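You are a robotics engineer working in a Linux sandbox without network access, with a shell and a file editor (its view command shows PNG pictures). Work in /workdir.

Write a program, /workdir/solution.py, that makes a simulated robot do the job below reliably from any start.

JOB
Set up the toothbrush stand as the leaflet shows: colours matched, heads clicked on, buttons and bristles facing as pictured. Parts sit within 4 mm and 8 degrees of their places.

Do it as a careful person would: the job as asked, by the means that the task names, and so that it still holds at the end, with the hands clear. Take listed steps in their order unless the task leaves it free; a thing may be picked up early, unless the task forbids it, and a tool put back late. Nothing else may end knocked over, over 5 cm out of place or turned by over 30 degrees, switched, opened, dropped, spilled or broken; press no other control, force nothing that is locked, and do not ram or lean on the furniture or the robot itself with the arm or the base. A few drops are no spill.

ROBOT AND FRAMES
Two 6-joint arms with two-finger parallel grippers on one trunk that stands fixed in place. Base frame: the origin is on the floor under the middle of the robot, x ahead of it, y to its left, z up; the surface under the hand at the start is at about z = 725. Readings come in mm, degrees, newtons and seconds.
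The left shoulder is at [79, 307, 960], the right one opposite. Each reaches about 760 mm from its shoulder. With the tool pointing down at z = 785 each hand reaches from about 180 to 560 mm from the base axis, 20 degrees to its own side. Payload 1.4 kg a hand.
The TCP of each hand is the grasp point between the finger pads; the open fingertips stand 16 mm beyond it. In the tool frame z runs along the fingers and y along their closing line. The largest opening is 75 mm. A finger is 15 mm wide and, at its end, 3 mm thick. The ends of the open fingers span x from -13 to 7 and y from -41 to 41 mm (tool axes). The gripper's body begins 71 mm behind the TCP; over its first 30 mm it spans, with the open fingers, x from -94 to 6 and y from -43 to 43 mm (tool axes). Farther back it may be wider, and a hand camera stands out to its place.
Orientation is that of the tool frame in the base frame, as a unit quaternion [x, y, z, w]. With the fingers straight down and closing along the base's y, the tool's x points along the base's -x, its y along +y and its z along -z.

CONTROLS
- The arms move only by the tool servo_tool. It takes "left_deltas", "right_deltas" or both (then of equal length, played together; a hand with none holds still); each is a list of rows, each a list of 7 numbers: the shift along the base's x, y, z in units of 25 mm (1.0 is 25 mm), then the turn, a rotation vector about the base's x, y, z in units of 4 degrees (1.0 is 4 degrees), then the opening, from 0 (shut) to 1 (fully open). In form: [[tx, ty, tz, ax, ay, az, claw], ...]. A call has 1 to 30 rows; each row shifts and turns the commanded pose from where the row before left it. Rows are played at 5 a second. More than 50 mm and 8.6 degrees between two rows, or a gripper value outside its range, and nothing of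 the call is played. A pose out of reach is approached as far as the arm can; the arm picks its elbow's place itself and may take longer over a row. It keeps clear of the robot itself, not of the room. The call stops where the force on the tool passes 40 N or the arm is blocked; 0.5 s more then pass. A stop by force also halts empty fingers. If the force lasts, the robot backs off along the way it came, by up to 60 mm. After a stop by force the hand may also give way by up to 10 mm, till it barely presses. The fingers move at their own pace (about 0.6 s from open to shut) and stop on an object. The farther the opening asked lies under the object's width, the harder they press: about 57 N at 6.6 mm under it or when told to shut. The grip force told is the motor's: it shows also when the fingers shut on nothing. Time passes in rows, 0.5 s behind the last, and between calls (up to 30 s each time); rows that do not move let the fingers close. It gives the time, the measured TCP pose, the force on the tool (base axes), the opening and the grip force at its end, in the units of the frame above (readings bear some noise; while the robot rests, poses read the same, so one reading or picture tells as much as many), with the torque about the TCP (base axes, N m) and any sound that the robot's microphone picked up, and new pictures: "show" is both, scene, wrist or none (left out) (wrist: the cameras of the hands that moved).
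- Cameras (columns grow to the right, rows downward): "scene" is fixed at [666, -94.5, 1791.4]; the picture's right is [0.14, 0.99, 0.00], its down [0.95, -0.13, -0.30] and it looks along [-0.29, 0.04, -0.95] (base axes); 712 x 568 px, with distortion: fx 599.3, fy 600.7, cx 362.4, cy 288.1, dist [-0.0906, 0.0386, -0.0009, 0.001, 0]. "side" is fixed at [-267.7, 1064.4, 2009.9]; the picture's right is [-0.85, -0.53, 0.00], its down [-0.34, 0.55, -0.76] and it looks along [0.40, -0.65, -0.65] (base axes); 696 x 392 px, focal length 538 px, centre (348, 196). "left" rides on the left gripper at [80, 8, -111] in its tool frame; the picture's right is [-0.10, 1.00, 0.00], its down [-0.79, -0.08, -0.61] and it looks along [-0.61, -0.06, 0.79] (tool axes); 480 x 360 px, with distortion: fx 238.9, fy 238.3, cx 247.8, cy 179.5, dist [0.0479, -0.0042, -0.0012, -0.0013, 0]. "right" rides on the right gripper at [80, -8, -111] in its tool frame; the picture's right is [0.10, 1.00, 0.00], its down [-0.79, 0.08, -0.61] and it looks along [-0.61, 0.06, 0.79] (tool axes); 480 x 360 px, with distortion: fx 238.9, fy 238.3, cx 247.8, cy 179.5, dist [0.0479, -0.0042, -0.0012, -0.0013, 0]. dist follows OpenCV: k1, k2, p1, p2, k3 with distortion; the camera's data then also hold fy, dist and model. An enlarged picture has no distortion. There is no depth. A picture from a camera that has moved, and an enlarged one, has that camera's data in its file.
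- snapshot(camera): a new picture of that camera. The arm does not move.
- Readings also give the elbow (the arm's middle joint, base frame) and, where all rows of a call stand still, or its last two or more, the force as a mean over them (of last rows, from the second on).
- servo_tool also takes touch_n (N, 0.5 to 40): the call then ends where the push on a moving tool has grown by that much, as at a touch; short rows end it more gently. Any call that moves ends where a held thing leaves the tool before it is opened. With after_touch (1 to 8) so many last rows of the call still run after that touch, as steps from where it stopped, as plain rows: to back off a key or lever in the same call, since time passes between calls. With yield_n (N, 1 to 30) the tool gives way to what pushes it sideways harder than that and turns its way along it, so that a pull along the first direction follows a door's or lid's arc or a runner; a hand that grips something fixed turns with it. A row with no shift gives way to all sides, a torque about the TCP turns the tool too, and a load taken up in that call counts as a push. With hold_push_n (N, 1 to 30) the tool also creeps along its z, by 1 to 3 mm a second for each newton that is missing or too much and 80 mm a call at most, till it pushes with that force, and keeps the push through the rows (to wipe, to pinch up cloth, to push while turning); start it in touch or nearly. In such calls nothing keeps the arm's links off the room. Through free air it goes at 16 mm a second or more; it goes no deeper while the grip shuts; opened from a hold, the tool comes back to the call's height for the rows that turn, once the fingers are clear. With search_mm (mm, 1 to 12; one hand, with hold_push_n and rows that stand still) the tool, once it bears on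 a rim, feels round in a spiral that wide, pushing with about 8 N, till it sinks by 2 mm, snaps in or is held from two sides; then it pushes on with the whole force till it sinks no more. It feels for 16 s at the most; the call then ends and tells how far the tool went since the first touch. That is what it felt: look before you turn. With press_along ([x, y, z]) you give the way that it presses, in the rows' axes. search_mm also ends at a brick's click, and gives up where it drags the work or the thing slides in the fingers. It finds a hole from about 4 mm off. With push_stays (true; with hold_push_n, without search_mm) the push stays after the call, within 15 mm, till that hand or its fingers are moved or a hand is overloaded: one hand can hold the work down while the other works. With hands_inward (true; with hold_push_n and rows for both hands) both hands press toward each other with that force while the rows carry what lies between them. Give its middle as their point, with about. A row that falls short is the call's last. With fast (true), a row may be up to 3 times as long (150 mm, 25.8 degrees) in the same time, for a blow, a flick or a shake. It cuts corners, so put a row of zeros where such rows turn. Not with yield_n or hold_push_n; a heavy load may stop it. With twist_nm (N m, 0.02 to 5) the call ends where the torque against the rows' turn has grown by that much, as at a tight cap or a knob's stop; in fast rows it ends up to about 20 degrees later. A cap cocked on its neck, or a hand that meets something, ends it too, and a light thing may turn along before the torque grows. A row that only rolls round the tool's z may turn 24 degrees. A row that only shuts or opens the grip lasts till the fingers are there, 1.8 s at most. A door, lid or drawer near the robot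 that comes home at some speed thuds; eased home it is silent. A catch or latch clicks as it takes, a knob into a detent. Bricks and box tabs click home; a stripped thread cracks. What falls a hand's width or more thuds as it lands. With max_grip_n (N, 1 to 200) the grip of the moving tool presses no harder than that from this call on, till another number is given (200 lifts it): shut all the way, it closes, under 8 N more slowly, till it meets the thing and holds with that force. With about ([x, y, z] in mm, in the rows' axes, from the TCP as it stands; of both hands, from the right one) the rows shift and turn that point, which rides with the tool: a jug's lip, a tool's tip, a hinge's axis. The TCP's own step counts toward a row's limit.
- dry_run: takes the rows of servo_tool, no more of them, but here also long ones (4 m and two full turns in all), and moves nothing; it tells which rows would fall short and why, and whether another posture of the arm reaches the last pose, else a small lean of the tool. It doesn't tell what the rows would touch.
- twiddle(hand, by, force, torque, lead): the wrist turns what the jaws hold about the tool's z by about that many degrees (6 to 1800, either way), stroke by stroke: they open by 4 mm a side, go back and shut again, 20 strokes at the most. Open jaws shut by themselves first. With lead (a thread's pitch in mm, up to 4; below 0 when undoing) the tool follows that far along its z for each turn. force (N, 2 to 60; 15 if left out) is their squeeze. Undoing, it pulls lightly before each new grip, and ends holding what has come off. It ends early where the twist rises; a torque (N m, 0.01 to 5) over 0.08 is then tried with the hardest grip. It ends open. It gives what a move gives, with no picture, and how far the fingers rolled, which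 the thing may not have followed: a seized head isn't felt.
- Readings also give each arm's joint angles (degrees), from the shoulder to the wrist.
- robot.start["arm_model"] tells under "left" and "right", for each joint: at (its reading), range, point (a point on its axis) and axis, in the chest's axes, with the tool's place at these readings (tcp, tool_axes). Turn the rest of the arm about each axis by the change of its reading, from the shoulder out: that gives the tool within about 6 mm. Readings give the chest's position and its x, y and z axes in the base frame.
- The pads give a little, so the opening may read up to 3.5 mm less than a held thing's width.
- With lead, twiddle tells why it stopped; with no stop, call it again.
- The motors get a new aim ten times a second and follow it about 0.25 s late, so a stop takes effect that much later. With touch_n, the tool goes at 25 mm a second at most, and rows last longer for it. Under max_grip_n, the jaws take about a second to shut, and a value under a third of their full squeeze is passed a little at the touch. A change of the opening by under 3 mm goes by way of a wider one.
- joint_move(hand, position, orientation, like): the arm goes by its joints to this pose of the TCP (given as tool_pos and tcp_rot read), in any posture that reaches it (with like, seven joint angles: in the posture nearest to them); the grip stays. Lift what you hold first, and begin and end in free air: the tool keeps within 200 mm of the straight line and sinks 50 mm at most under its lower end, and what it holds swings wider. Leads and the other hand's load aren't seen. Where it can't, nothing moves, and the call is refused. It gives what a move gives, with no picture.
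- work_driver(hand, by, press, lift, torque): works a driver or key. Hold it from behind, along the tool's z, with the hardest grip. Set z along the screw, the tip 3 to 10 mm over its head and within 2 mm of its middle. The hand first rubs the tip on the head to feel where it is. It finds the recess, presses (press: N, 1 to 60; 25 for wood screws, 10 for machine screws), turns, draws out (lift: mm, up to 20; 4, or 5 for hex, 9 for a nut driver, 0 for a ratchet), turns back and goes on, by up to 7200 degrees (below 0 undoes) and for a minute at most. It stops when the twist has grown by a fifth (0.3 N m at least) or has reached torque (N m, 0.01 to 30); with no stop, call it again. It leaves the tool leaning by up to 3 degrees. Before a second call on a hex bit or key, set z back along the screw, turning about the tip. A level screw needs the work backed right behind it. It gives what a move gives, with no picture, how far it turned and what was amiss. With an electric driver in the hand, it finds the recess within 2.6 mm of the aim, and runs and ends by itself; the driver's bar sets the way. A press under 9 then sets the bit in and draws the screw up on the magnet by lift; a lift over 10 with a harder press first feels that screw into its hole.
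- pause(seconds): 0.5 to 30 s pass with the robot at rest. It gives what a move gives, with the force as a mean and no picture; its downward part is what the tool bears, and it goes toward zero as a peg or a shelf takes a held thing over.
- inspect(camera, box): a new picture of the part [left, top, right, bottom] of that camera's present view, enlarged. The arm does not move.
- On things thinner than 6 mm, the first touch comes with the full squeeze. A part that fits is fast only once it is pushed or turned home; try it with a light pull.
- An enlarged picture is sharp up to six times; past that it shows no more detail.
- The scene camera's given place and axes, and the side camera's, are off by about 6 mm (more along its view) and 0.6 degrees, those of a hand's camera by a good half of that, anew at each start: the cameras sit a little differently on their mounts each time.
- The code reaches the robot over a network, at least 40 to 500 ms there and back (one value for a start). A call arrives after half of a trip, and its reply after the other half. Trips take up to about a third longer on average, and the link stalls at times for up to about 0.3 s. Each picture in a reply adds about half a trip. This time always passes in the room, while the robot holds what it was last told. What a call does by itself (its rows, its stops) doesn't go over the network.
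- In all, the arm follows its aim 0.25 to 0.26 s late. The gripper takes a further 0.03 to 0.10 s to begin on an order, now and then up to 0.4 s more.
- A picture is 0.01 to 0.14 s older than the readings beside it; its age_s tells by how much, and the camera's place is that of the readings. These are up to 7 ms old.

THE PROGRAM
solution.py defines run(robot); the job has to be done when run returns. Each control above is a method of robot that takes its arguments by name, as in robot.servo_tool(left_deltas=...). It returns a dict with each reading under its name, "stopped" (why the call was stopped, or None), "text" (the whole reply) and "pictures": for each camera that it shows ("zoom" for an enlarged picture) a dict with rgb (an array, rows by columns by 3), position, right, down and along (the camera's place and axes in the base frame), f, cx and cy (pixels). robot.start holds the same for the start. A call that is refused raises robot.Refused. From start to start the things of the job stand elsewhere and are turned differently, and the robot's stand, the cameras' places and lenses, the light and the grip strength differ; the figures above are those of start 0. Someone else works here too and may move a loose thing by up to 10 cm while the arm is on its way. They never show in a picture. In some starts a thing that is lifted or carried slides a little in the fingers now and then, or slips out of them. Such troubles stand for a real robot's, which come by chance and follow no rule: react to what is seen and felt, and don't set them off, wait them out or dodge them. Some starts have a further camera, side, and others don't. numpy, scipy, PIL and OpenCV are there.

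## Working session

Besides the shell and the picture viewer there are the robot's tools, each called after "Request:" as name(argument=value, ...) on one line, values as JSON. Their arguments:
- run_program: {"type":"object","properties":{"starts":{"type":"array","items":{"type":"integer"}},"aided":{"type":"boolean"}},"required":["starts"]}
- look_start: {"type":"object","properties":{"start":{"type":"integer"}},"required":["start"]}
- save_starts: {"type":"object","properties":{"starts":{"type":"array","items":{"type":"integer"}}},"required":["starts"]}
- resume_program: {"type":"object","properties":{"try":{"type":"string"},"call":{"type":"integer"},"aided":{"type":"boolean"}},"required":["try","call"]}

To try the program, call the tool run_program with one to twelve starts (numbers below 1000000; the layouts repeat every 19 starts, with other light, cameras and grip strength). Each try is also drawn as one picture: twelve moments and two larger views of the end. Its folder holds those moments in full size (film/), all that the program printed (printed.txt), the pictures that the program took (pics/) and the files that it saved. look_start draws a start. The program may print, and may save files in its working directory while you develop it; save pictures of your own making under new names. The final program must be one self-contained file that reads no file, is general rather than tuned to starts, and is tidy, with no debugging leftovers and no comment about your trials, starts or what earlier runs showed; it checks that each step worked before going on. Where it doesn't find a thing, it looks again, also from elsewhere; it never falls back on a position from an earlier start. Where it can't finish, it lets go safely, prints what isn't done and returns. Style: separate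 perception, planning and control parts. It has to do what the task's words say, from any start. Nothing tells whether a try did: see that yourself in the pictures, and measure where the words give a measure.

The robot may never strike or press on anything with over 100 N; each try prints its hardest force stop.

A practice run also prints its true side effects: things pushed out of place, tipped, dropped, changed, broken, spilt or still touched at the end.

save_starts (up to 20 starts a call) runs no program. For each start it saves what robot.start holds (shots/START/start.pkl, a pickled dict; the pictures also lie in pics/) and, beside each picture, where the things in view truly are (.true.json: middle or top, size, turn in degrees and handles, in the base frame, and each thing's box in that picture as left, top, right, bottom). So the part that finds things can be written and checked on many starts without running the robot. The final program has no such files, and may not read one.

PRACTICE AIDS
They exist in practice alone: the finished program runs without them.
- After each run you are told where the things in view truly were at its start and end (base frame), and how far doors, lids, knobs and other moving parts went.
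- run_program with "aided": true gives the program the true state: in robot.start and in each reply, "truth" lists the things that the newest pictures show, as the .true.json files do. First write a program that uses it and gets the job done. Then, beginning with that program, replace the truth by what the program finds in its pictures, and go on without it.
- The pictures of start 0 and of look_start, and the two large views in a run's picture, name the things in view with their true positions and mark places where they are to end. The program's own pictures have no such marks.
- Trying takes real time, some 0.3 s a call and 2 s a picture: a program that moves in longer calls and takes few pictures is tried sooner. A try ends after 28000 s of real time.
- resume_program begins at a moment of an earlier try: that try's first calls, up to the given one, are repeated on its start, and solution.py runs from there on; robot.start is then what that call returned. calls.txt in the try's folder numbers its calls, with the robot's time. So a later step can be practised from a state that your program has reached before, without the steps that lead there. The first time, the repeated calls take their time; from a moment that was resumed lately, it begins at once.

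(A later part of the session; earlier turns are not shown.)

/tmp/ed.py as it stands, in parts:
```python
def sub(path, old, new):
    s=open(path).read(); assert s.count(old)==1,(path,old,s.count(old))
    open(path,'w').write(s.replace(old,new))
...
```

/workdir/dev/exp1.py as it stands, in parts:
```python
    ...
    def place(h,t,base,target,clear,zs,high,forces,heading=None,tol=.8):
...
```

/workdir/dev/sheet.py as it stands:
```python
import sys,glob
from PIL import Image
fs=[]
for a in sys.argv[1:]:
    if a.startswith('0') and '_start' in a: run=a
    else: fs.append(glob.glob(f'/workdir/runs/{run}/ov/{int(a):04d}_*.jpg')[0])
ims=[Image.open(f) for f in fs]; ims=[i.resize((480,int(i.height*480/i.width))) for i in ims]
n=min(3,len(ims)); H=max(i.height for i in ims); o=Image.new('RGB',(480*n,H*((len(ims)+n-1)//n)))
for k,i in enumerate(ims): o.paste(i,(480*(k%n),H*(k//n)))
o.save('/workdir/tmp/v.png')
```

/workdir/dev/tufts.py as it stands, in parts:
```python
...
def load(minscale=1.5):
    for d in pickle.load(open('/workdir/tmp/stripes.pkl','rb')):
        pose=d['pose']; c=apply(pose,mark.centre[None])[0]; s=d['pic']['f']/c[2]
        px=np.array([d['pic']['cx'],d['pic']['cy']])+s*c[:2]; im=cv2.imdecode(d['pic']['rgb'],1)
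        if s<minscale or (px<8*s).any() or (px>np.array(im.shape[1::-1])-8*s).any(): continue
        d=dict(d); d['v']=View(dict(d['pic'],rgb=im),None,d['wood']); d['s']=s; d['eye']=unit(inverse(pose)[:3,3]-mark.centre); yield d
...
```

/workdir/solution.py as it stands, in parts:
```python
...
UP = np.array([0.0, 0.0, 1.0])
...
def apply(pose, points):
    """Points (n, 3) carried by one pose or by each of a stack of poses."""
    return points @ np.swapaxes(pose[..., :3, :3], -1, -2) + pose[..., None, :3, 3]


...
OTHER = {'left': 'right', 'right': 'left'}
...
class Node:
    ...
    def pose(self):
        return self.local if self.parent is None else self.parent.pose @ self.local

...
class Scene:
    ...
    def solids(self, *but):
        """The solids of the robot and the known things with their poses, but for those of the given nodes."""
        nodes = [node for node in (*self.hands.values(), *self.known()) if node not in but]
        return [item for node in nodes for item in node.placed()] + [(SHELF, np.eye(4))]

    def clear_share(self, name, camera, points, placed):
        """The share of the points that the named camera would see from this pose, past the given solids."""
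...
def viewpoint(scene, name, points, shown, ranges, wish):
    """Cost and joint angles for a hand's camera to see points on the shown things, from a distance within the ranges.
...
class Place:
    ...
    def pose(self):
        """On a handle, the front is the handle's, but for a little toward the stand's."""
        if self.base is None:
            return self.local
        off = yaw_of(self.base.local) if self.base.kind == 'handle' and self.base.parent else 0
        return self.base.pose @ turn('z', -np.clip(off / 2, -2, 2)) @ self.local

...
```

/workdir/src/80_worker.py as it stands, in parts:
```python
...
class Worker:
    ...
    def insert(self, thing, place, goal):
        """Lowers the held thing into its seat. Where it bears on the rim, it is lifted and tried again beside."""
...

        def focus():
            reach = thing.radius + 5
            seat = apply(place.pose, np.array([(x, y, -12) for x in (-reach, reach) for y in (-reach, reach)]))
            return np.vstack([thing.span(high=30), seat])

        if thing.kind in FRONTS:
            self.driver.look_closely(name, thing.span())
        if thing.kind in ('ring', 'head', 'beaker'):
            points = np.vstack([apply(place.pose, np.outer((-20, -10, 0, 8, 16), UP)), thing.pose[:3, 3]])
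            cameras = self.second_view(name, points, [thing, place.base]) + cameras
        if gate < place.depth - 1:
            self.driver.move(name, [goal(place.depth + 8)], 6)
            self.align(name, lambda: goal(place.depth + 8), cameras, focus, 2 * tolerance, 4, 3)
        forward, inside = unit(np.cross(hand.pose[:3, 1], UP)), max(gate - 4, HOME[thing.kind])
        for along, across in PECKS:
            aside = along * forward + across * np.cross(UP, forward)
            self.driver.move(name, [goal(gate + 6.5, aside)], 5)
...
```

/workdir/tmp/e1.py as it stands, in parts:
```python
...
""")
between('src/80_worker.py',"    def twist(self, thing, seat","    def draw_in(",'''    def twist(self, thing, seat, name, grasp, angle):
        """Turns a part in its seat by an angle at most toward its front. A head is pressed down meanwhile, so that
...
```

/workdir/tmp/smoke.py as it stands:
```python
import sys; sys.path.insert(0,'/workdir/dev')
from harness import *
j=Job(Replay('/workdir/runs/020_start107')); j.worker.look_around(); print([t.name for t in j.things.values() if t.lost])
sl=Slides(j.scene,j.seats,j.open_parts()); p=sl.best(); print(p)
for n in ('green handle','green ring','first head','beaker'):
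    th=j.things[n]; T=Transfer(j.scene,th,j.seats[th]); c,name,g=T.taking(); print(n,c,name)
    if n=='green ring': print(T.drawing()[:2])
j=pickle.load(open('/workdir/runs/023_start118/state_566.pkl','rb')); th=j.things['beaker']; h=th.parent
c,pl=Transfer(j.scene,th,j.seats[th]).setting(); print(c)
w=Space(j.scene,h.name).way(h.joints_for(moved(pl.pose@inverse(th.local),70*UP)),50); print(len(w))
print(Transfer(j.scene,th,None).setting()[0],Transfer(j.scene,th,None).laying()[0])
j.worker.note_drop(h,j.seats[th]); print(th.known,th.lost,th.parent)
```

```bash
cd /workdir && awk -F'[][ ]' '$2>=441 && $2<=483' runs/025_start205/log.txt | cut -c1-200; ls runs/025_start205/ov | awk -F_ '$1>=455 && $1<=484' | tr '\n' ' '; python dev/sheet.py 025_start205 $(ls runs/025_start205/ov | awk -F_ '$1>=456 && $1<=483{print $1+0}' | head -9)
```

```text
[441 842s]       see scene  stan:196/0.89/0 rack:92/0.98/0 disp:82/0.83/0 beak:70/0.99/0 puhand:43/0.88/0 grhand:39/1.00/0 orhand:38/0.95/0 hold:84/1.00/0 sehead:51/0.88/1 fihead:45/0.91/0 thhead:37/0
[441 842s] PLAN dispenser 3.2 left hd-9 t70 at[663. 157. 798.] 0s 
[443 849s]       see left  disp:132/0.98/6
[445 852s]       see left  disp:208/0.85/1
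[446 852s]       see left z disp:264/0.90/1
[446 852s]     aligned [-0.3  0.2 -0.3] [0.2 0.  0. ] 
[448 856s]       see left z disp:281/0.79/3
[450 858s]       see left z disp:291/0.85/1
[450 858s]     aligned [-0.9 -1.3  0.9] [ 0.1 -0.2 -0.2] 
[452 861s]       see left z disp:274/0.71/1w
[454 864s]       see left z disp:292/0.67/0w
[454 864s]     aligned [-1.1  0.  -1.7] [ 0.1 -0.   0.2] 
[455 866s]   gripped dispenser w 25.5 in hand 
[457 868s]       see left z disp:270/0.73/0w
[457 868s]   lifted hd-21 t70 at[ 1. -1. 75.] plan hd-20 t70 at[ 0.  0. 73.] {'centre': [664.0, 163.0, 798.0], 'yaw': -52.0, 'tilt': 2, 'foot_top_z': [740.0, 857.0]}
[457 868s]   set 1.1 ('stand', 'hd13 t69 at[ 446. -146.  811.]', 110) 0s
[459 880s]    way left 58 5.4s
[462 898s]       see left  disp:143/0.49/3w - thhead:22/0.77/2w - sehead:11/0.45/4 - puring:25/0.96/1 orring:8/0.75/1 -
[464 901s]       see left  disp:147/0.39/4w - puhand:94/0.99/6 sehead:21/0.71/0w - orhand:23/1.00/3 puring:29/1.00/1 orring:24/1.00/1
[465 904s]     move rel [ 0.1 -1.7 38.9] rot [-0.3 -0.4 -0.1] sd [4.2 2.  1.8] 3.0 push -0.0 F [-0.8, 0.3, 2.2] 
[466 904s]       see left z disp:129/0.74/19w -
[467 907s]     move rel [-0.6 -1.6 38.2] rot [-0.3 -0.4  0.3] sd [4.2 2.  1.8] 3.0 push -0.0 F [-3.3, -0.2, 3.4] 
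[468 907s]       see left z disp:130/0.74/19w -
[469 910s]     move rel [ 0.1 -1.9 37.5] rot [-0.7 -0.8  0.1] sd [4.2 2.  1.9] 3.0 push -0.0 F [-2.4, 1.6, 4.5] 
[470 910s]       see left z disp:126/0.75/3w -
[471 913s]     move rel [ 0.6 -2.2 37.1] rot [-0.4 -1.   0.3] sd [4.2 2.  1.9] 3.0 push -0.0 F [-2.7, 1.8, 5.0] 
[472 913s]       see left z disp:127/0.76/3w -
[473 915s]     move rel [ 0.7 -2.2 37. ] rot [-0.7 -0.7  0.2] sd [4.2 2.  1.9] 3.0 push -0.0 F [-4.7, 0.9, 5.8] 
[474 915s]       see left z disp:126/0.74/19w -
[474 915s]     aligned [-0.6  1.2 -8.4] [ 0.1  1.  -0.2] rel [ 0.8 -2.1 37.9] rot [-0.6 -0.8  0.2] sd [4.2 2.  1.9] 3.0
[475 919s]     move rel [ 2.9 -3.6 36. ] rot [-1.  -1.   0.8] sd [4.2 2.  1.9] 3.0 push -0.0 F [-4.6, 3.4, 9.1] 
[476 921s]     move rel [ 5.4 -4.5 35.2] rot [-1.3 -1.4  0.9] sd [4.2 2.1 1.9] 3.0 push 2.5 F [-3.7, 1.0, 9.9] 
[478 925s]     move rel [ 7.7 -4.5 36.9] rot [-1.6  0.   1.3] sd [4.2 2.1 1.9] 3.0 push -0.0 F [-2.9, 3.1, 3.9] 
[478 925s] LIFT OFF free True rel [ 7.7 -4.5 36.9] rot [-1.6  0.   1.3] sd [5.9 2.9 2.7] 3.8 [ 433. -100.  754.] lean0 y-76 {'centre': [440.0, -96.0, 755.0], 'yaw': -76.0, 'tilt': 0, 'foot_top_z': [72
[479 927s]     move rel [ 6.9 -4.4 36.6] rot [-1.6  0.2  1.2] sd [5.9 2.9 2.7] 3.8 push -0.0 F [-1.9, 2.0, 4.4] 
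[480 927s]       see left z disp:172/0.87/16w
[481 930s]     move rel [-4.5  0.8  9. ] rot [ 0.3  3.4 -0.4] sd [1.7 1.  1. ] 5.7 push -0.0 F [1.7, -1.3, -1.5] 
[482 930s]       see left z disp:164/0.81/0 stan:7/1.00/2 -
[482 930s] TROUBLE in align : the work has shifted
0457_left.jpg 0462_left.jpg 0464_left.jpg 0466_left.jpg 0468_left.jpg 0470_left.jpg 0472_left.jpg 0474_left.jpg 0480_left.jpg 0482_left.jpg 
```

View /workdir/tmp/v.png

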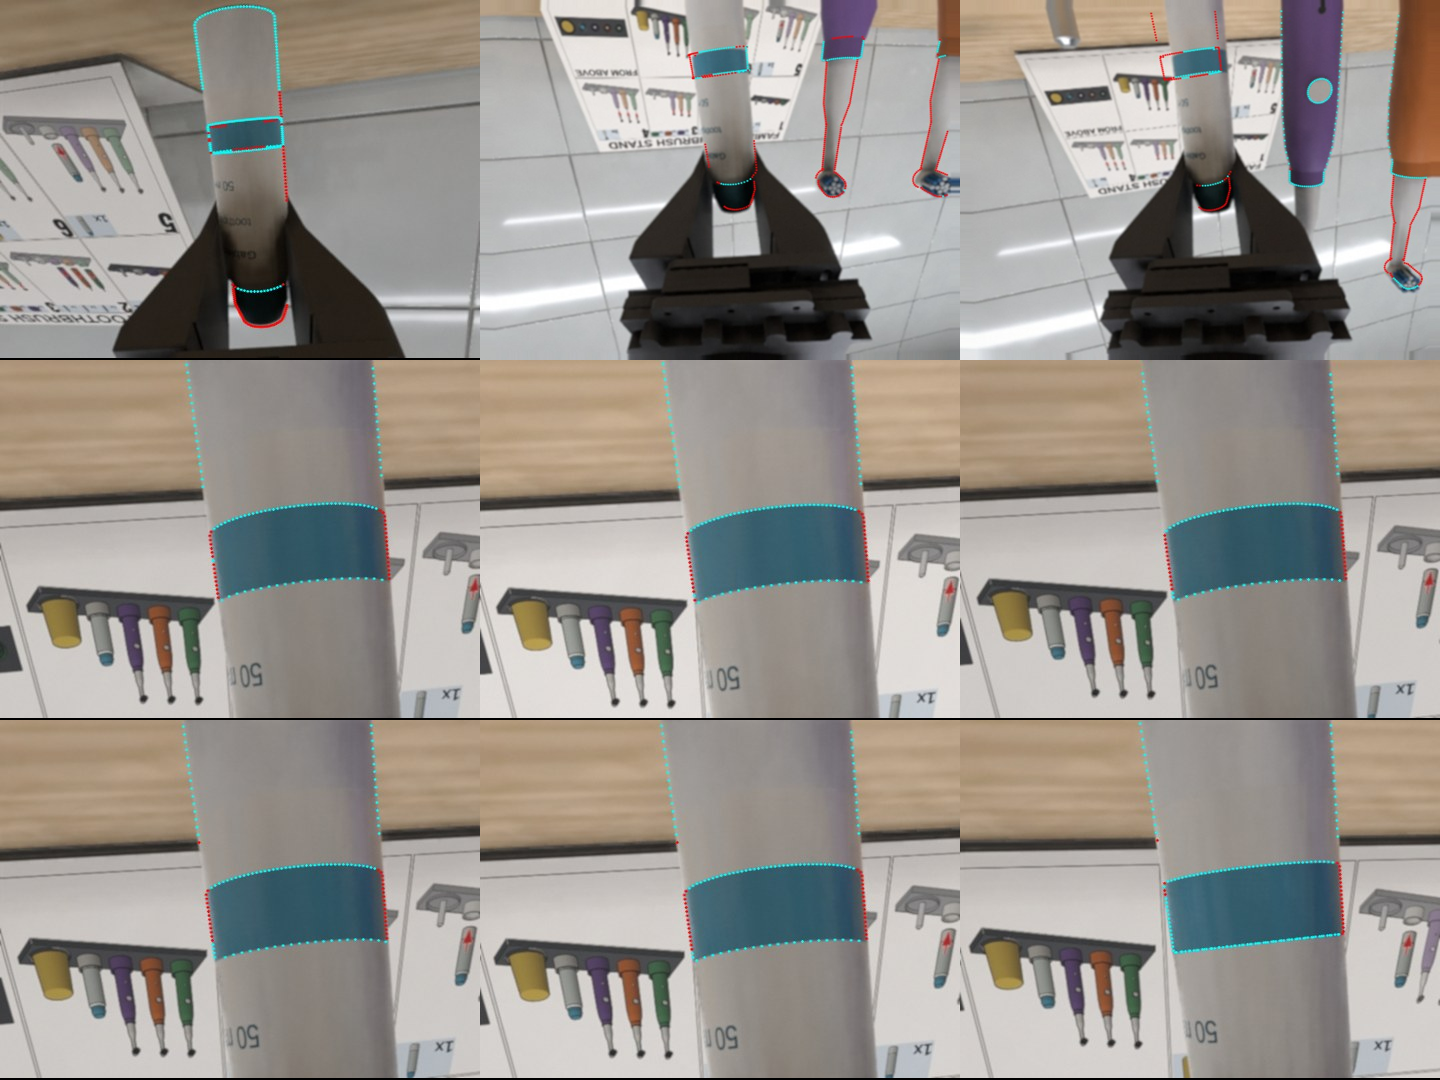

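```bash
cd /workdir && python - <<'E'
import sys; sys.path.insert(0,'dev')
from ed import *
W='src/80_worker.py'
sub(W,"""        if thing.kind in ('ring', 'head', 'beaker'):
            points = np.vstack([apply(place""","""        foot, others = apply(thing.pose, np.outer((-12, 0), UP)), self.scene.solids(thing, place.base)
        in_view = self.scene.clear_share(name, self.scene.cameras[name].pose, foot, others) == 1
        if thing.kind in ('ring', 'head', 'beaker') or not in_view:
            points = np.vstack([apply(place""")
E
cat > tmp/tfoot.py <<'E'
import sys; sys.path.insert(0,'/workdir/dev')
from harness import *
for f in sorted(glob.glob('/workdir/runs/025_start*/state_*.pkl')):
    j=pickle.load(open(f,'rb'))
    for h in j.scene.hands.values():
        th=h.held
        if th and th.kind in('handle','dispenser'):
            foot=apply(th.pose,np.outer((-12,0),UP)); pl=j.seats[th]
            pts=np.vstack([apply(pl.pose, np.outer((-20, -10, 0, 8, 16), UP)), th.pose[:3, 3]])
            print(f[-28:],th.name,j.scene.clear_share(h.name,j.scene.cameras[h.name].pose,foot,j.scene.solids(th,pl.base)),viewpoint(j.scene,OTHER[h.name],pts,[th,pl.base],(260,520),lambda w:0*w[:,0])[0])
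E
python tmp/tfoot.py; python tmp/smoke.py 2>&1 | tail -12; python dev/lint.py | grep -v shadows; dev/use.sh final; python -c "import solution"; awk 'length>120' solution.py | wc -l; sed -n '/    def resting/,/    def has_clicked/p' src/80_worker.py
```

```text
s/025_start201/state_129.pkl purple handle 1.0 1.5399154407940419
s/025_start201/state_551.pkl dispenser 1.0 1.6350297972837327
s/025_start204/state_492.pkl dispenser 0.0 1.614611549038163
s/025_start205/state_485.pkl dispenser 0.0 1.4728658400164558
ns/025_start205/state_53.pkl green handle 1.0 1.544250739744877
s/025_start206/state_207.pkl purple handle 1.0 1.6232637954787805
[]
[]
green handle 0.0027968388618550798 left
green ring 1.3266512110243358 left
(np.float64(2.8451451478241454), 'right')
first head 0.8609980533044322 right
beaker 0.003640193307964466 right
0.03744208540176449
9
3.220670152805254 inf
False True None
unused ['_', '__len__']
2856 lines
0
    def resting(self, thing, seat):
        """The pose in which a part rests in its seat, in the frame of the seat's base."""
        return seat.local @ shift(z=HALF_ON * (thing.kind == 'head' and thing not in self.clicked))

    def release(self, name, place):
        """Lets go of a thing that rests at a place, and looks whether it stays there."""
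        hand = self.hands[name]
        thing = hand.held
        self.relax(name)
        self.belief.hang(thing, place.base)
        self.belief.loosen(thing, spread(1.5, 2.5, 2, 4))
        if place.base:
            rest = unturned(self.resting(thing, place), thing.local)
            self.belief.pin(thing, place.base, rest, spread(0.4, 0.8, 0.8, 1e3))
            self.belief.loosen(thing, spread(0, (rest - place.local)[2, 3] / 2, 0, 0))
        elif not thing.lying:
            self.scene.settle(thing)
        hand.held, thing.glimpsed = None, False
        thing.question(self.scene.count)
        self.driver.grip(name, GRIPS[thing.kind][1])
        self.withdraw(name)
        self.driver.look(name)
        self.driver.look_closely(name, thing.span())

    def put(self, thing, place):
        name, hand = thing.parent.name, thing.parent
        planned = place.pose @ inverse(thing.local)
        any_yaw = thing.round or not thing.faced or lean_of(place.pose) > 45

        def goal(height, aside=(0, 0, 0)):
            pose = unturned(place.pose, planned @ thing.local) if any_yaw else place.pose
            return moved(pose @ inverse(thing.local), height * (pose[:3, 2] if place.base else UP) + aside)

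        self.belief.loosen(thing, thing.slack() / 9)
        self.approach(name, lambda: goal(place.depth + HOVER), [place.base] if place.base else [])
        self.check_hold(name)
        self.belief.loosen(thing, thing.slack() / 9)
        self.driver.look(name)
        if place.base is None:
            self.align(name, lambda: goal(HOVER), [name], thing.span, 6, 6, 1)
            self.driver.move(name, [goal(8)], 5)
            self.driver.move(name, [goal(-2)], 2, free=False)
        else:
            self.driver.heard = ''
            try:
                self.insert(thing, place, goal)
            except Trouble:
                if not self.has_clicked(thing) and self.lift_off(thing, place):
                    rise = max((goal(place.depth + 12) - hand.pose)[2, 3], 0)
                    self.driver.move(name, [moved(hand.pose, rise * part * UP) for part in (0.3, 0.6, 1)], 6)
                    raise
        self.release(name, place)

    def insert(self, thing, place, goal):
        """Lowers the held thing into its seat. Where it bears on the rim, it is lifted and tried again beside."""
        name, (gate, tolerance) = thing.parent.name, FITS[thing.kind]
        hand, count, cameras = self.hands[name], self.scene.count, [name]

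        def focus():
            reach = thing.radius + 5
            seat = apply(place.pose, np.array([(x, y, -12) for x in (-reach, reach) for y in (-reach, reach)]))
            return np.vstack([thing.span(high=30), seat])

        if thing.kind in FRONTS:
            self.driver.look_closely(name, thing.span())
        foot, others = apply(thing.pose, np.outer((-12, 0), UP)), self.scene.solids(thing, place.base)
        in_view = self.scene.clear_share(name, self.scene.cameras[name].pose, foot, others) == 1
        if thing.kind in ('ring', 'head', 'beaker') or not in_view:
            points = np.vstack([apply(place.pose, np.outer((-20, -10, 0, 8, 16), UP)), thing.pose[:3, 3]])
            cameras = self.second_view(name, points, [thing, place.base]) + cameras
        if gate < place.depth - 1:
            self.driver.move(name, [goal(place.depth + 8)], 6)
            self.align(name, lambda: goal(place.depth + 8), cameras, focus, 2 * tolerance, 4, 3)
        forward, inside = unit(np.cross(hand.pose[:3, 1], UP)), max(gate - 4, HOME[thing.kind])
        for along, across in PECKS:
            aside = along * forward + across * np.cross(UP, forward)
            self.driver.move(name, [goal(gate + 6.5, aside)], 5)
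            self.align(name, lambda: goal(gate + 6.5, aside), cameras, focus, tolerance, 3, 4)
            self.check_seen([place.base, thing], count)
            self.driver.move(name, [goal(gate, aside), goal(max(gate - 10, -2), aside)], 2.5, free=False)
            if place.height_of(thing) > inside:
                self.driver.move(name, [goal(max(gate - 10, 0), aside)], 4, force=-2.5 * UP, free=False)
            self.check_hold(name, PRESSED)
            entered = place.height_of(thing) < inside or self.has_clicked(thing)
            if entered and self.press_home(thing, place, lambda height: goal(height, aside)):
                return
            if not self.lift_off(thing, place):
                self.press_home(thing, place, goal)
                return
        raise Trouble(f'the {thing.name} does not go into its seat')

    def lift_off(self, thing, place):
        """Lifts a part out of the close fit of its seat, and tells whether it came free. A head that sticks half on
        its shaft takes the handle along; then both are lowered again."""
        hand, base, rest = thing.parent, place.base, place.base.local
        self.relax(hand.name)
        start, rise = hand.pose, max(FITS[thing.kind][0] + 6.5 - place.height_of(thing), 0)
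        self.driver.move(hand.name, [moved(start, rise * UP)], 5, free=False)
        self.belief.loosen(thing, thing.slack() / 4)
        if thing.kind != 'head' or rise < 12:
            return True
        self.belief.loosen(base, spread(0, rise / 2, 0, 0))
        self.driver.look(hand.name)
        self.driver.look_closely(hand.name, np.vstack([base.span(low=BUTTON_Z), thing.span(high=30)]))
        if place.height_of(thing) > 2 * HALF_ON:
            return True
        self.driver.move(hand.name, [start], 4, free=False)
        self.belief.hang(base, base.parent, shift(z=(rest - base.local)[2, 3]))
        self.belief.loosen(base, base.slack() / 4)
        return False

    def has_clicked(self, thing):
```

Request:
run_program(starts=[207,208,209,210,211,212,213,214])

```text
start 207: the program ran to its end; ended at 1316 s after 710 calls; force stops 0; side effects: none; picture: runs/026_start207/film.png
truly, at the start (base frame, mm): toothbrush stand middle [417.0, -141.0, 755.0], turned -98.0 degrees; toothbrush handle middle [362.0, 132.0, 805.0], turned -105.0 degrees; marker ring middle [548.0, -266.0, 729.0], turned -164.0 degrees; toothbrush handle middle [396.0, 257.0, 805.0], turned -105.0 degrees; marker ring middle [581.0, -400.0, 729.0], turned 159.0 degrees; toothbrush handle middle [379.0, 195.0, 805.0], turned -105.0 degrees; marker ring middle [461.0, -452.0, 729.0], turned 171.0 degrees; toothpaste dispenser middle [527.0, 11.0, 783.0], turned -125.0 degrees; rinsing beaker middle [278.0, -262.0, 763.0], turned 80.0 degrees; brush head middle [386.0, -390.0, 768.0], turned -93.0 degrees; brush head middle [383.0, -440.0, 768.0], turned -93.0 degrees; brush head middle [380.0, -490.0, 768.0], turned -93.0 degrees; handle holder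 middle [379.0, 195.0, 735.0], turned -105.0 degrees; brush head rack middle [358.0, -438.0, 736.0], turned -93.0 degrees
truly, at the end (base frame, mm): toothbrush stand middle [418.0, -141.0, 755.0], turned -98.0 degrees; toothbrush handle middle [433.0, -24.0, 811.0], turned -98.0 degrees; marker ring middle [433.0, -24.0, 863.0], turned -140.0 degrees; toothbrush handle middle [426.0, -78.0, 811.0], turned -98.0 degrees; marker ring middle [427.0, -79.0, 863.0], turned -159.0 degrees; toothbrush handle middle [418.0, -134.0, 811.0], turned -98.0 degrees; marker ring middle [418.0, -134.0, 863.0], turned -143.0 degrees; toothpaste dispenser middle [411.0, -188.0, 795.0], turned -172.0 degrees; rinsing beaker middle [403.0, -253.0, 775.0], turned 25.0 degrees; brush head middle [430.0, -23.0, 903.0], turned -97.0 degrees; brush head middle [423.0, -78.0, 903.0], turned -98.0 degrees; brush head middle [415.0, -133.0, 903.0], turned -97.0 degrees; brush head rack middle [358.0, -438.0, 736.0], turned -93.0 degrees
Trouble: stopped in row 9 (left hand): the held thing left the tool; the commanded pose is now the measured one.
Trouble: no place for the purple handle.
Trouble: no place for the purple handle.
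Trouble: no place for the purple handle.
Trouble: no place for the purple handle.
Trouble: no place for the purple handle.
Trouble: no place for the purple handle.
Trouble: no place for the purple handle.
Trouble: no place for the purple handle.
Trouble: no place for the purple handle.
Trouble: no place for the purple handle.
Trouble: no place for the purple handle.
Trouble: no place for the purple handle.
Trouble: no place for the purple handle.
Trouble: no place for the purple handle.
Trouble: no place for the purple handle.
Trouble: no place for the purple handle.
Trouble: no place for the purple handle.
Trouble: no place for the purple handle.
Trouble: no place for the purple handle.
Trouble: no place for the purple handle.
Trouble: no place for the purple handle.
Trouble: no place for the purple handle.
Trouble: no place for the purple handle.
Trouble: no place for the purple handle.
Trouble: the work has shifted.
The stand is set up.

start 208: the program ran to its end; ended at 1082 s after 519 calls; force stops 0; side effects: none; picture: runs/026_start208/film.png
truly, at the start (base frame, mm): toothbrush stand middle [491.0, 9.0, 755.0], turned 5.0 degrees; toothbrush handle middle [416.0, 218.0, 805.0], turned -88.0 degrees; marker ring middle [244.0, -94.0, 729.0], turned -173.0 degrees; toothbrush handle middle [411.0, 348.0, 805.0], turned -88.0 degrees; marker ring middle [333.0, -402.0, 729.0], turned -99.0 degrees; toothbrush handle middle [414.0, 283.0, 805.0], turned -88.0 degrees; marker ring middle [620.0, -160.0, 729.0], turned 62.0 degrees; toothpaste dispenser middle [471.0, 144.0, 783.0], turned -109.0 degrees; rinsing beaker middle [305.0, -238.0, 763.0], turned -60.0 degrees; brush head middle [464.0, -272.0, 768.0], turned -101.0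 degrees; brush head middle [454.0, -321.0, 768.0], turned -101.0 degrees; brush head middle [445.0, -370.0, 768.0], turned -101.0 degrees; handle holder middle [414.0, 283.0, 735.0], turned -88.0 degrees; brush head rack middle [430.0, -316.0, 736.0], turned -101.0 degrees
truly, at the end (base frame, mm): toothbrush stand middle [405.0, 61.0, 755.0], turned -33.0 degrees; toothbrush handle middle [307.0, 125.0, 811.0], turned -32.0 degrees; marker ring middle [308.0, 126.0, 863.0], turned -138.0 degrees; toothbrush handle middle [354.0, 96.0, 811.0], turned -34.0 degrees; marker ring middle [354.0, 96.0, 863.0], turned -22.0 degrees; toothbrush handle middle [399.0, 65.0, 811.0], turned -33.0 degrees; marker ring middle [399.0, 64.0, 863.0], turned 94.0 degrees; toothpaste dispenser middle [445.0, 34.0, 795.0], turned -151.0 degrees; rinsing beaker middle [500.0, -2.0, 775.0], turned -75.0 degrees; brush head middle [306.0, 123.0, 903.0], turned -32.0 degrees; brush head middle [352.0, 93.0, 903.0], turned -33.0 degrees; brush head middle [397.0, 62.0, 903.0], turned -33.0 degrees; handle holder middle [413.0, 283.0, 735.0], turned -88.0 degrees; brush head rack middle [430.0, -315.0, 736.0], turned -101.0 degrees
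The stand is set up.

start 209: the program ran to its end; ended at 745 s after 466 calls; force stops 0; side effects: none; picture: runs/026_start209/film.png
truly, at the start (base frame, mm): toothbrush stand middle [377.0, -76.0, 755.0], turned -78.0 degrees; toothbrush handle middle [374.0, 147.0, 805.0], turned -100.0 degrees; marker ring middle [328.0, -414.0, 729.0], turned -177.0 degrees; toothbrush handle middle [396.0, 275.0, 805.0], turned -100.0 degrees; marker ring middle [310.0, -317.0, 729.0], turned 138.0 degrees; toothbrush handle middle [385.0, 211.0, 805.0], turned -100.0 degrees; marker ring middle [590.0, -397.0, 729.0], turned -113.0 degrees; toothpaste dispenser middle [517.0, 175.0, 783.0], turned -85.0 degrees; rinsing beaker middle [508.0, 14.0, 763.0], turned -155.0 degrees; brush head middle [440.0, -320.0, 768.0], turned -90.0 degrees; brush head middle [440.0, -370.0, 768.0], turned -90.0 degrees; brush head middle [440.0, -420.0, 768.0], turned -90.0 degrees; brush head rack middle [415.0, -370.0, 736.0], turned -90.0 degrees; handle holder middle [385.0, 211.0, 735.0], turned -100.0 degrees
truly, at the end (base frame, mm): toothbrush stand middle [377.0, -76.0, 755.0], turned -78.0 degrees; toothbrush handle middle [353.0, 39.0, 811.0], turned -78.0 degrees; marker ring middle [354.0, 40.0, 863.0], turned -66.0 degrees; toothbrush handle middle [364.0, -15.0, 811.0], turned -79.0 degrees; marker ring middle [364.0, -16.0, 863.0], turned -151.0 degrees; toothbrush handle middle [376.0, -69.0, 811.0], turned -77.0 degrees; marker ring middle [376.0, -69.0, 863.0], turned -70.0 degrees; toothpaste dispenser middle [387.0, -123.0, 795.0], turned -82.0 degrees; rinsing beaker middle [400.0, -186.0, 775.0], turned -142.0 degrees; brush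 head middle [350.0, 39.0, 903.0], turned -77.0 degrees; brush head middle [361.0, -16.0, 903.0], turned -78.0 degrees; brush head middle [373.0, -70.0, 903.0], turned -77.0 degrees; handle holder middle [384.0, 211.0, 735.0], turned -100.0 degrees
Trouble: the work has shifted.
The stand is set up.

start 210: the program ran to its end; ended at 908 s after 481 calls; force stops 0; side effects: none; picture: runs/026_start210/film.png
truly, at the start (base frame, mm): toothbrush stand middle [557.0, -4.0, 755.0], turned -109.0 degrees; toothbrush handle middle [332.0, 248.0, 805.0], turned -127.0 degrees; marker ring middle [420.0, -122.0, 729.0], turned -43.0 degrees; toothbrush handle middle [410.0, 353.0, 805.0], turned -127.0 degrees; marker ring middle [600.0, -245.0, 729.0], turned 29.0 degrees; toothbrush handle middle [371.0, 300.0, 805.0], turned -127.0 degrees; marker ring middle [556.0, -193.0, 729.0], turned -3.0 degrees; toothpaste dispenser middle [611.0, 235.0, 783.0], turned -98.0 degrees; rinsing beaker middle [253.0, -257.0, 763.0], turned 86.0 degrees; brush head middle [390.0, -220.0, 768.0], turned -90.0 degrees; brush head middle [390.0, -270.0, 768.0], turned -90.0 degrees; brush head middle [390.0, -320.0, 768.0], turned -90.0 degrees; brush head rack middle [365.0, -270.0, 736.0], turned -90.0 degrees; handle holder middle [371.0, 300.0, 735.0], turned -127.0 degrees
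truly, at the end (base frame, mm): toothbrush stand middle [388.0, 52.0, 755.0], turned -33.0 degrees; toothbrush handle middle [289.0, 116.0, 811.0], turned -33.0 degrees; marker ring middle [289.0, 116.0, 863.0], turned -21.0 degrees; toothbrush handle middle [335.0, 86.0, 811.0], turned -32.0 degrees; marker ring middle [335.0, 86.0, 863.0], turned 66.0 degrees; toothbrush handle middle [381.0, 55.0, 811.0], turned -33.0 degrees; marker ring middle [381.0, 55.0, 863.0], turned 44.0 degrees; toothpaste dispenser middle [427.0, 25.0, 795.0], turned 53.0 degrees; rinsing beaker middle [483.0, -11.0, 775.0], turned 109.0 degrees; brush head middle [288.0, 113.0, 903.0], turned -32.0 degrees; brush head middle [334.0, 83.0, 903.0], turned -33.0 degrees; brush head middle [379.0, 53.0, 903.0], turned -32.0 degrees; handle holder middle [370.0, 301.0, 735.0], turned -127.0 degrees; brush head rack middle [366.0, -270.0, 736.0], turned -90.0 degrees
Trouble: the green ring is not where it was.
Trouble: the arm fell short of its way.
The stand is set up.

start 211: the program ran to its end; ended at 962 s after 498 calls; force stops 0; side effects: none; picture: runs/026_start211/film.png
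truly, at the start (base frame, mm): toothbrush stand middle [457.0, 118.0, 755.0], turned -171.0 degrees; toothbrush handle middle [321.0, 254.0, 805.0], turned -113.0 degrees; marker ring middle [383.0, -42.0, 729.0], turned 95.0 degrees; toothbrush handle middle [371.0, 374.0, 805.0], turned -113.0 degrees; marker ring middle [494.0, -379.0, 729.0], turned -23.0 degrees; toothbrush handle middle [346.0, 314.0, 805.0], turned -113.0 degrees; marker ring middle [542.0, -265.0, 729.0], turned -176.0 degrees; toothpaste dispenser middle [541.0, 254.0, 783.0], turned -72.0 degrees; rinsing beaker middle [542.0, -75.0, 763.0], turned -144.0 degrees; brush head middle [427.0, -190.0, 768.0], turned -62.0 degrees; brush head middle [450.0, -234.0, 768.0], turned -62.0 degrees; brush head middle [474.0, -278.0, 768.0], turned -62.0 degrees; handle holder middle [346.0, 314.0, 735.0], turned -113.0 degrees; brush head rack middle [428.0, -246.0, 736.0], turned -62.0 degrees
truly, at the end (base frame, mm): toothbrush stand middle [287.0, -9.0, 755.0], turned -99.0 degrees; toothbrush handle middle [306.0, 108.0, 811.0], turned -99.0 degrees; marker ring middle [306.0, 108.0, 863.0], turned 116.0 degrees; toothbrush handle middle [297.0, 52.0, 811.0], turned -99.0 degrees; marker ring middle [297.0, 52.0, 863.0], turned 40.0 degrees; toothbrush handle middle [288.0, -1.0, 811.0], turned -99.0 degrees; marker ring middle [288.0, -1.0, 863.0], turned -133.0 degrees; toothpaste dispenser middle [279.0, -56.0, 795.0], turned -77.0 degrees; rinsing beaker middle [269.0, -119.0, 775.0], turned -107.0 degrees; brush head middle [303.0, 108.0, 903.0], turned -102.0 degrees; brush head middle [294.0, 53.0, 903.0], turned -99.0 degrees; brush head middle [285.0, 0.0, 903.0], turned -99.0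 degrees; handle holder middle [345.0, 314.0, 735.0], turned -113.0 degrees; brush head rack middle [428.0, -246.0, 736.0], turned -62.0 degrees
The stand is set up.

start 212: the program ran to its end; ended at 1263 s after 629 calls; force stops 0; side effects: none; picture: runs/026_start212/film.png
truly, at the start (base frame, mm): toothbrush stand middle [503.0, -71.0, 755.0], turned -28.0 degrees; toothbrush handle middle [341.0, 108.0, 805.0], turned -76.0 degrees; marker ring middle [260.0, 28.0, 729.0], turned -34.0 degrees; toothbrush handle middle [310.0, 234.0, 805.0], turned -76.0 degrees; marker ring middle [286.0, -18.0, 729.0], turned 77.0 degrees; toothbrush handle middle [326.0, 171.0, 805.0], turned -76.0 degrees; marker ring middle [472.0, -239.0, 729.0], turned -39.0 degrees; toothpaste dispenser middle [511.0, 199.0, 783.0], turned -59.0 degrees; rinsing beaker middle [441.0, -389.0, 763.0], turned -13.0 degrees; brush head middle [313.0, -226.0, 768.0], turned -66.0 degrees; brush head middle [334.0, -271.0, 768.0], turned -66.0 degrees; brush head middle [355.0, -317.0, 768.0], turned -66.0 degrees; brush head rack middle [311.0, -282.0, 736.0], turned -66.0 degrees; handle holder middle [326.0, 171.0, 735.0], turned -76.0 degrees
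truly, at the end (base frame, mm): toothbrush stand middle [503.0, -71.0, 755.0], turned -28.0 degrees; toothbrush handle middle [398.0, -16.0, 811.0], turned -27.0 degrees; marker ring middle [398.0, -16.0, 863.0], turned -57.0 degrees; toothbrush handle middle [447.0, -42.0, 811.0], turned -28.0 degrees; marker ring middle [448.0, -41.0, 863.0], turned 7.0 degrees; toothbrush handle middle [495.0, -67.0, 811.0], turned -28.0 degrees; marker ring middle [496.0, -68.0, 863.0], turned -16.0 degrees; toothpaste dispenser middle [451.0, 27.0, 746.0], turned -26.0 degrees; rinsing beaker middle [602.0, -124.0, 775.0], turned 10.0 degrees; brush head middle [397.0, -19.0, 903.0], turned -26.0 degrees; brush head middle [446.0, -44.0, 903.0], turned -29.0 degrees; brush head middle [494.0, -70.0, 903.0], turned -28.0 degrees; brush head rack middle [311.0, -283.0, 736.0], turned -66.0 degrees; handle holder middle [324.0, 172.0, 735.0], turned -76.0 degrees
Trouble: the work has shifted.
Trouble: stopped in row 2 (right hand): the held thing left the tool; the commanded pose is now the measured one.
Trouble: no place for the dispenser.
Trouble: no place for the dispenser.
Trouble: no place for the dispenser.
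Trouble: no place for the dispenser.
Trouble: no place for the dispenser.
Trouble: no place for the dispenser.
Trouble: no place for the dispenser.
Trouble: no place for the dispenser.
Trouble: stopped in row 12 (right hand): the held thing left the tool; the commanded pose is now the measured one.
Trouble: no place for the dispenser.
Trouble: no place for the dispenser.
Trouble: no place for the dispenser.
Trouble: no place for the dispenser.
Trouble: no place for the dispenser.
Trouble: no place for the dispenser.
Trouble: no place for the dispenser.
Trouble: no place for the dispenser.
Not done: dispenser.

start 213: the program ran to its end; ended at 1067 s after 616 calls; force stops 0; side effects: none; picture: runs/026_start213/film.png
truly, at the start (base frame, mm): toothbrush stand middle [555.0, 44.0, 755.0], turned -144.0 degrees; toothbrush handle middle [453.0, 235.0, 805.0], turned -65.0 degrees; marker ring middle [377.0, -147.0, 729.0], turned 164.0 degrees; toothbrush handle middle [398.0, 353.0, 805.0], turned -65.0 degrees; marker ring middle [666.0, -141.0, 729.0], turned 109.0 degrees; toothbrush handle middle [425.0, 294.0, 805.0], turned -65.0 degrees; marker ring middle [373.0, 70.0, 729.0], turned -68.0 degrees; toothpaste dispenser middle [595.0, 256.0, 783.0], turned -64.0 degrees; rinsing beaker middle [468.0, -356.0, 763.0], turned -6.0 degrees; brush head middle [524.0, -144.0, 768.0], turned -60.0 degrees; brush head middle [548.0, -187.0, 768.0], turned -60.0 degrees; brush head middle [573.0, -231.0, 768.0], turned -60.0 degrees; handle holder middle [425.0, 294.0, 735.0], turned -65.0 degrees; brush head rack middle [527.0, -200.0, 736.0], turned -60.0 degrees
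truly, at the end (base frame, mm): toothbrush stand middle [483.0, 42.0, 755.0], turned -122.0 degrees; toothbrush handle middle [546.0, 141.0, 811.0], turned -122.0 degrees; marker ring middle [545.0, 141.0, 863.0], turned -159.0 degrees; toothbrush handle middle [516.0, 94.0, 811.0], turned -123.0 degrees; marker ring middle [516.0, 95.0, 863.0], turned 173.0 degrees; toothbrush handle middle [487.0, 48.0, 811.0], turned -126.0 degrees; marker ring middle [487.0, 47.0, 863.0], turned -66.0 degrees; toothpaste dispenser middle [459.0, 1.0, 795.0], turned -20.0 degrees; rinsing beaker middle [422.0, -54.0, 775.0], turned 42.0 degrees; brush head middle [544.0, 142.0, 903.0], turned -121.0 degrees; brush head middle [514.0, 96.0, 903.0], turned -120.0 degrees; brush head middle [484.0, 50.0, 903.0], turned -124.0 degrees; handle holder middle [424.0, 294.0, 735.0], turned -65.0 degrees
The stand is set up.

start 214: the program ran to its end; ended at 2894 s after 2557 calls; force stops 0; side effects: tb rack on the floor; tb ring on the floor; tb head on the floor; tb head on the floor; tb head is still touched; picture: runs/026_start214/film.png
truly, at the start (base frame, mm): toothbrush stand middle [647.0, 9.0, 755.0], turned 82.0 degrees; toothbrush handle middle [476.0, 262.0, 805.0], turned -85.0 degrees; marker ring middle [396.0, -353.0, 729.0], turned 82.0 degrees; toothbrush handle middle [465.0, 392.0, 805.0], turned -85.0 degrees; marker ring middle [500.0, -168.0, 737.0], turned 7.0 degrees; toothbrush handle middle [471.0, 327.0, 805.0], turned -85.0 degrees; marker ring middle [627.0, -357.0, 729.0], turned -150.0 degrees; toothpaste dispenser middle [497.0, 116.0, 783.0], turned -100.0 degrees; rinsing beaker middle [492.0, -10.0, 763.0], turned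 58.0 degrees; brush head middle [531.0, -191.0, 768.0], turned -108.0 degrees; brush head middle [516.0, -239.0, 768.0], turned -108.0 degrees; brush head middle [500.0, -286.0, 768.0], turned -108.0 degrees; brush head rack middle [492.0, -231.0, 736.0], turned -108.0 degrees; handle holder middle [471.0, 327.0, 735.0], turned -85.0 degrees
truly, at the end (base frame, mm): toothbrush stand middle [491.0, 34.0, 755.0], turned 5.0 degrees; toothbrush handle middle [374.0, 24.0, 811.0], turned 5.0 degrees; marker ring middle [375.0, 25.0, 863.0], turned 134.0 degrees; toothbrush handle middle [428.0, 29.0, 811.0], turned 5.0 degrees; toothbrush handle middle [484.0, 33.0, 811.0], turned 5.0 degrees; marker ring middle [484.0, 33.0, 863.0], turned -107.0 degrees; toothpaste dispenser middle [538.0, 39.0, 795.0], turned -99.0 degrees; rinsing beaker middle [465.0, -140.0, 763.0], turned 47.0 degrees; handle holder middle [470.0, 327.0, 735.0], turned -85.0 degrees
Trouble: the stand can't be gripped.
Trouble: the rack is not to be found.
Trouble: the orange ring is not to be found.
Trouble: the first head is not to be found.
Trouble: the second head is not to be found.
Trouble: the third head is not to be found.
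Trouble: the orange ring is not to be found.
Trouble: the orange ring is not to be found.
Trouble: the first head is not to be found.
Trouble: the first head is not to be found.
Trouble: the second head is not to be found.
Trouble: the second head is not to be found.
Trouble: the third head is not to be found.
Trouble: the third head is not to be found.
Trouble: a pose is out of the left arm's reach.
Trouble: a pose is out of the left arm's reach.
Trouble: a pose is out of the left arm's reach.
Trouble: the work has shifted.
Trouble: a pose is out of the left arm's reach.
Trouble: the orange ring is not to be found.
Trouble: the orange ring is not to be found.
Trouble: the first head is not to be found.
Trouble: the first head is not to be found.
Trouble: the second head is not to be found.
Trouble: the second head is not to be found.
Trouble: the third head is not to be found.
Trouble: the third head is not to be found.
Trouble: a pose is out of the left arm's reach.
Trouble: a pose is out of the left arm's reach.
Trouble: a pose is out of the left arm's reach.
Trouble: a pose is out of the left arm's reach.
Not done: orange ring, first head, second head, third head, beaker.
```

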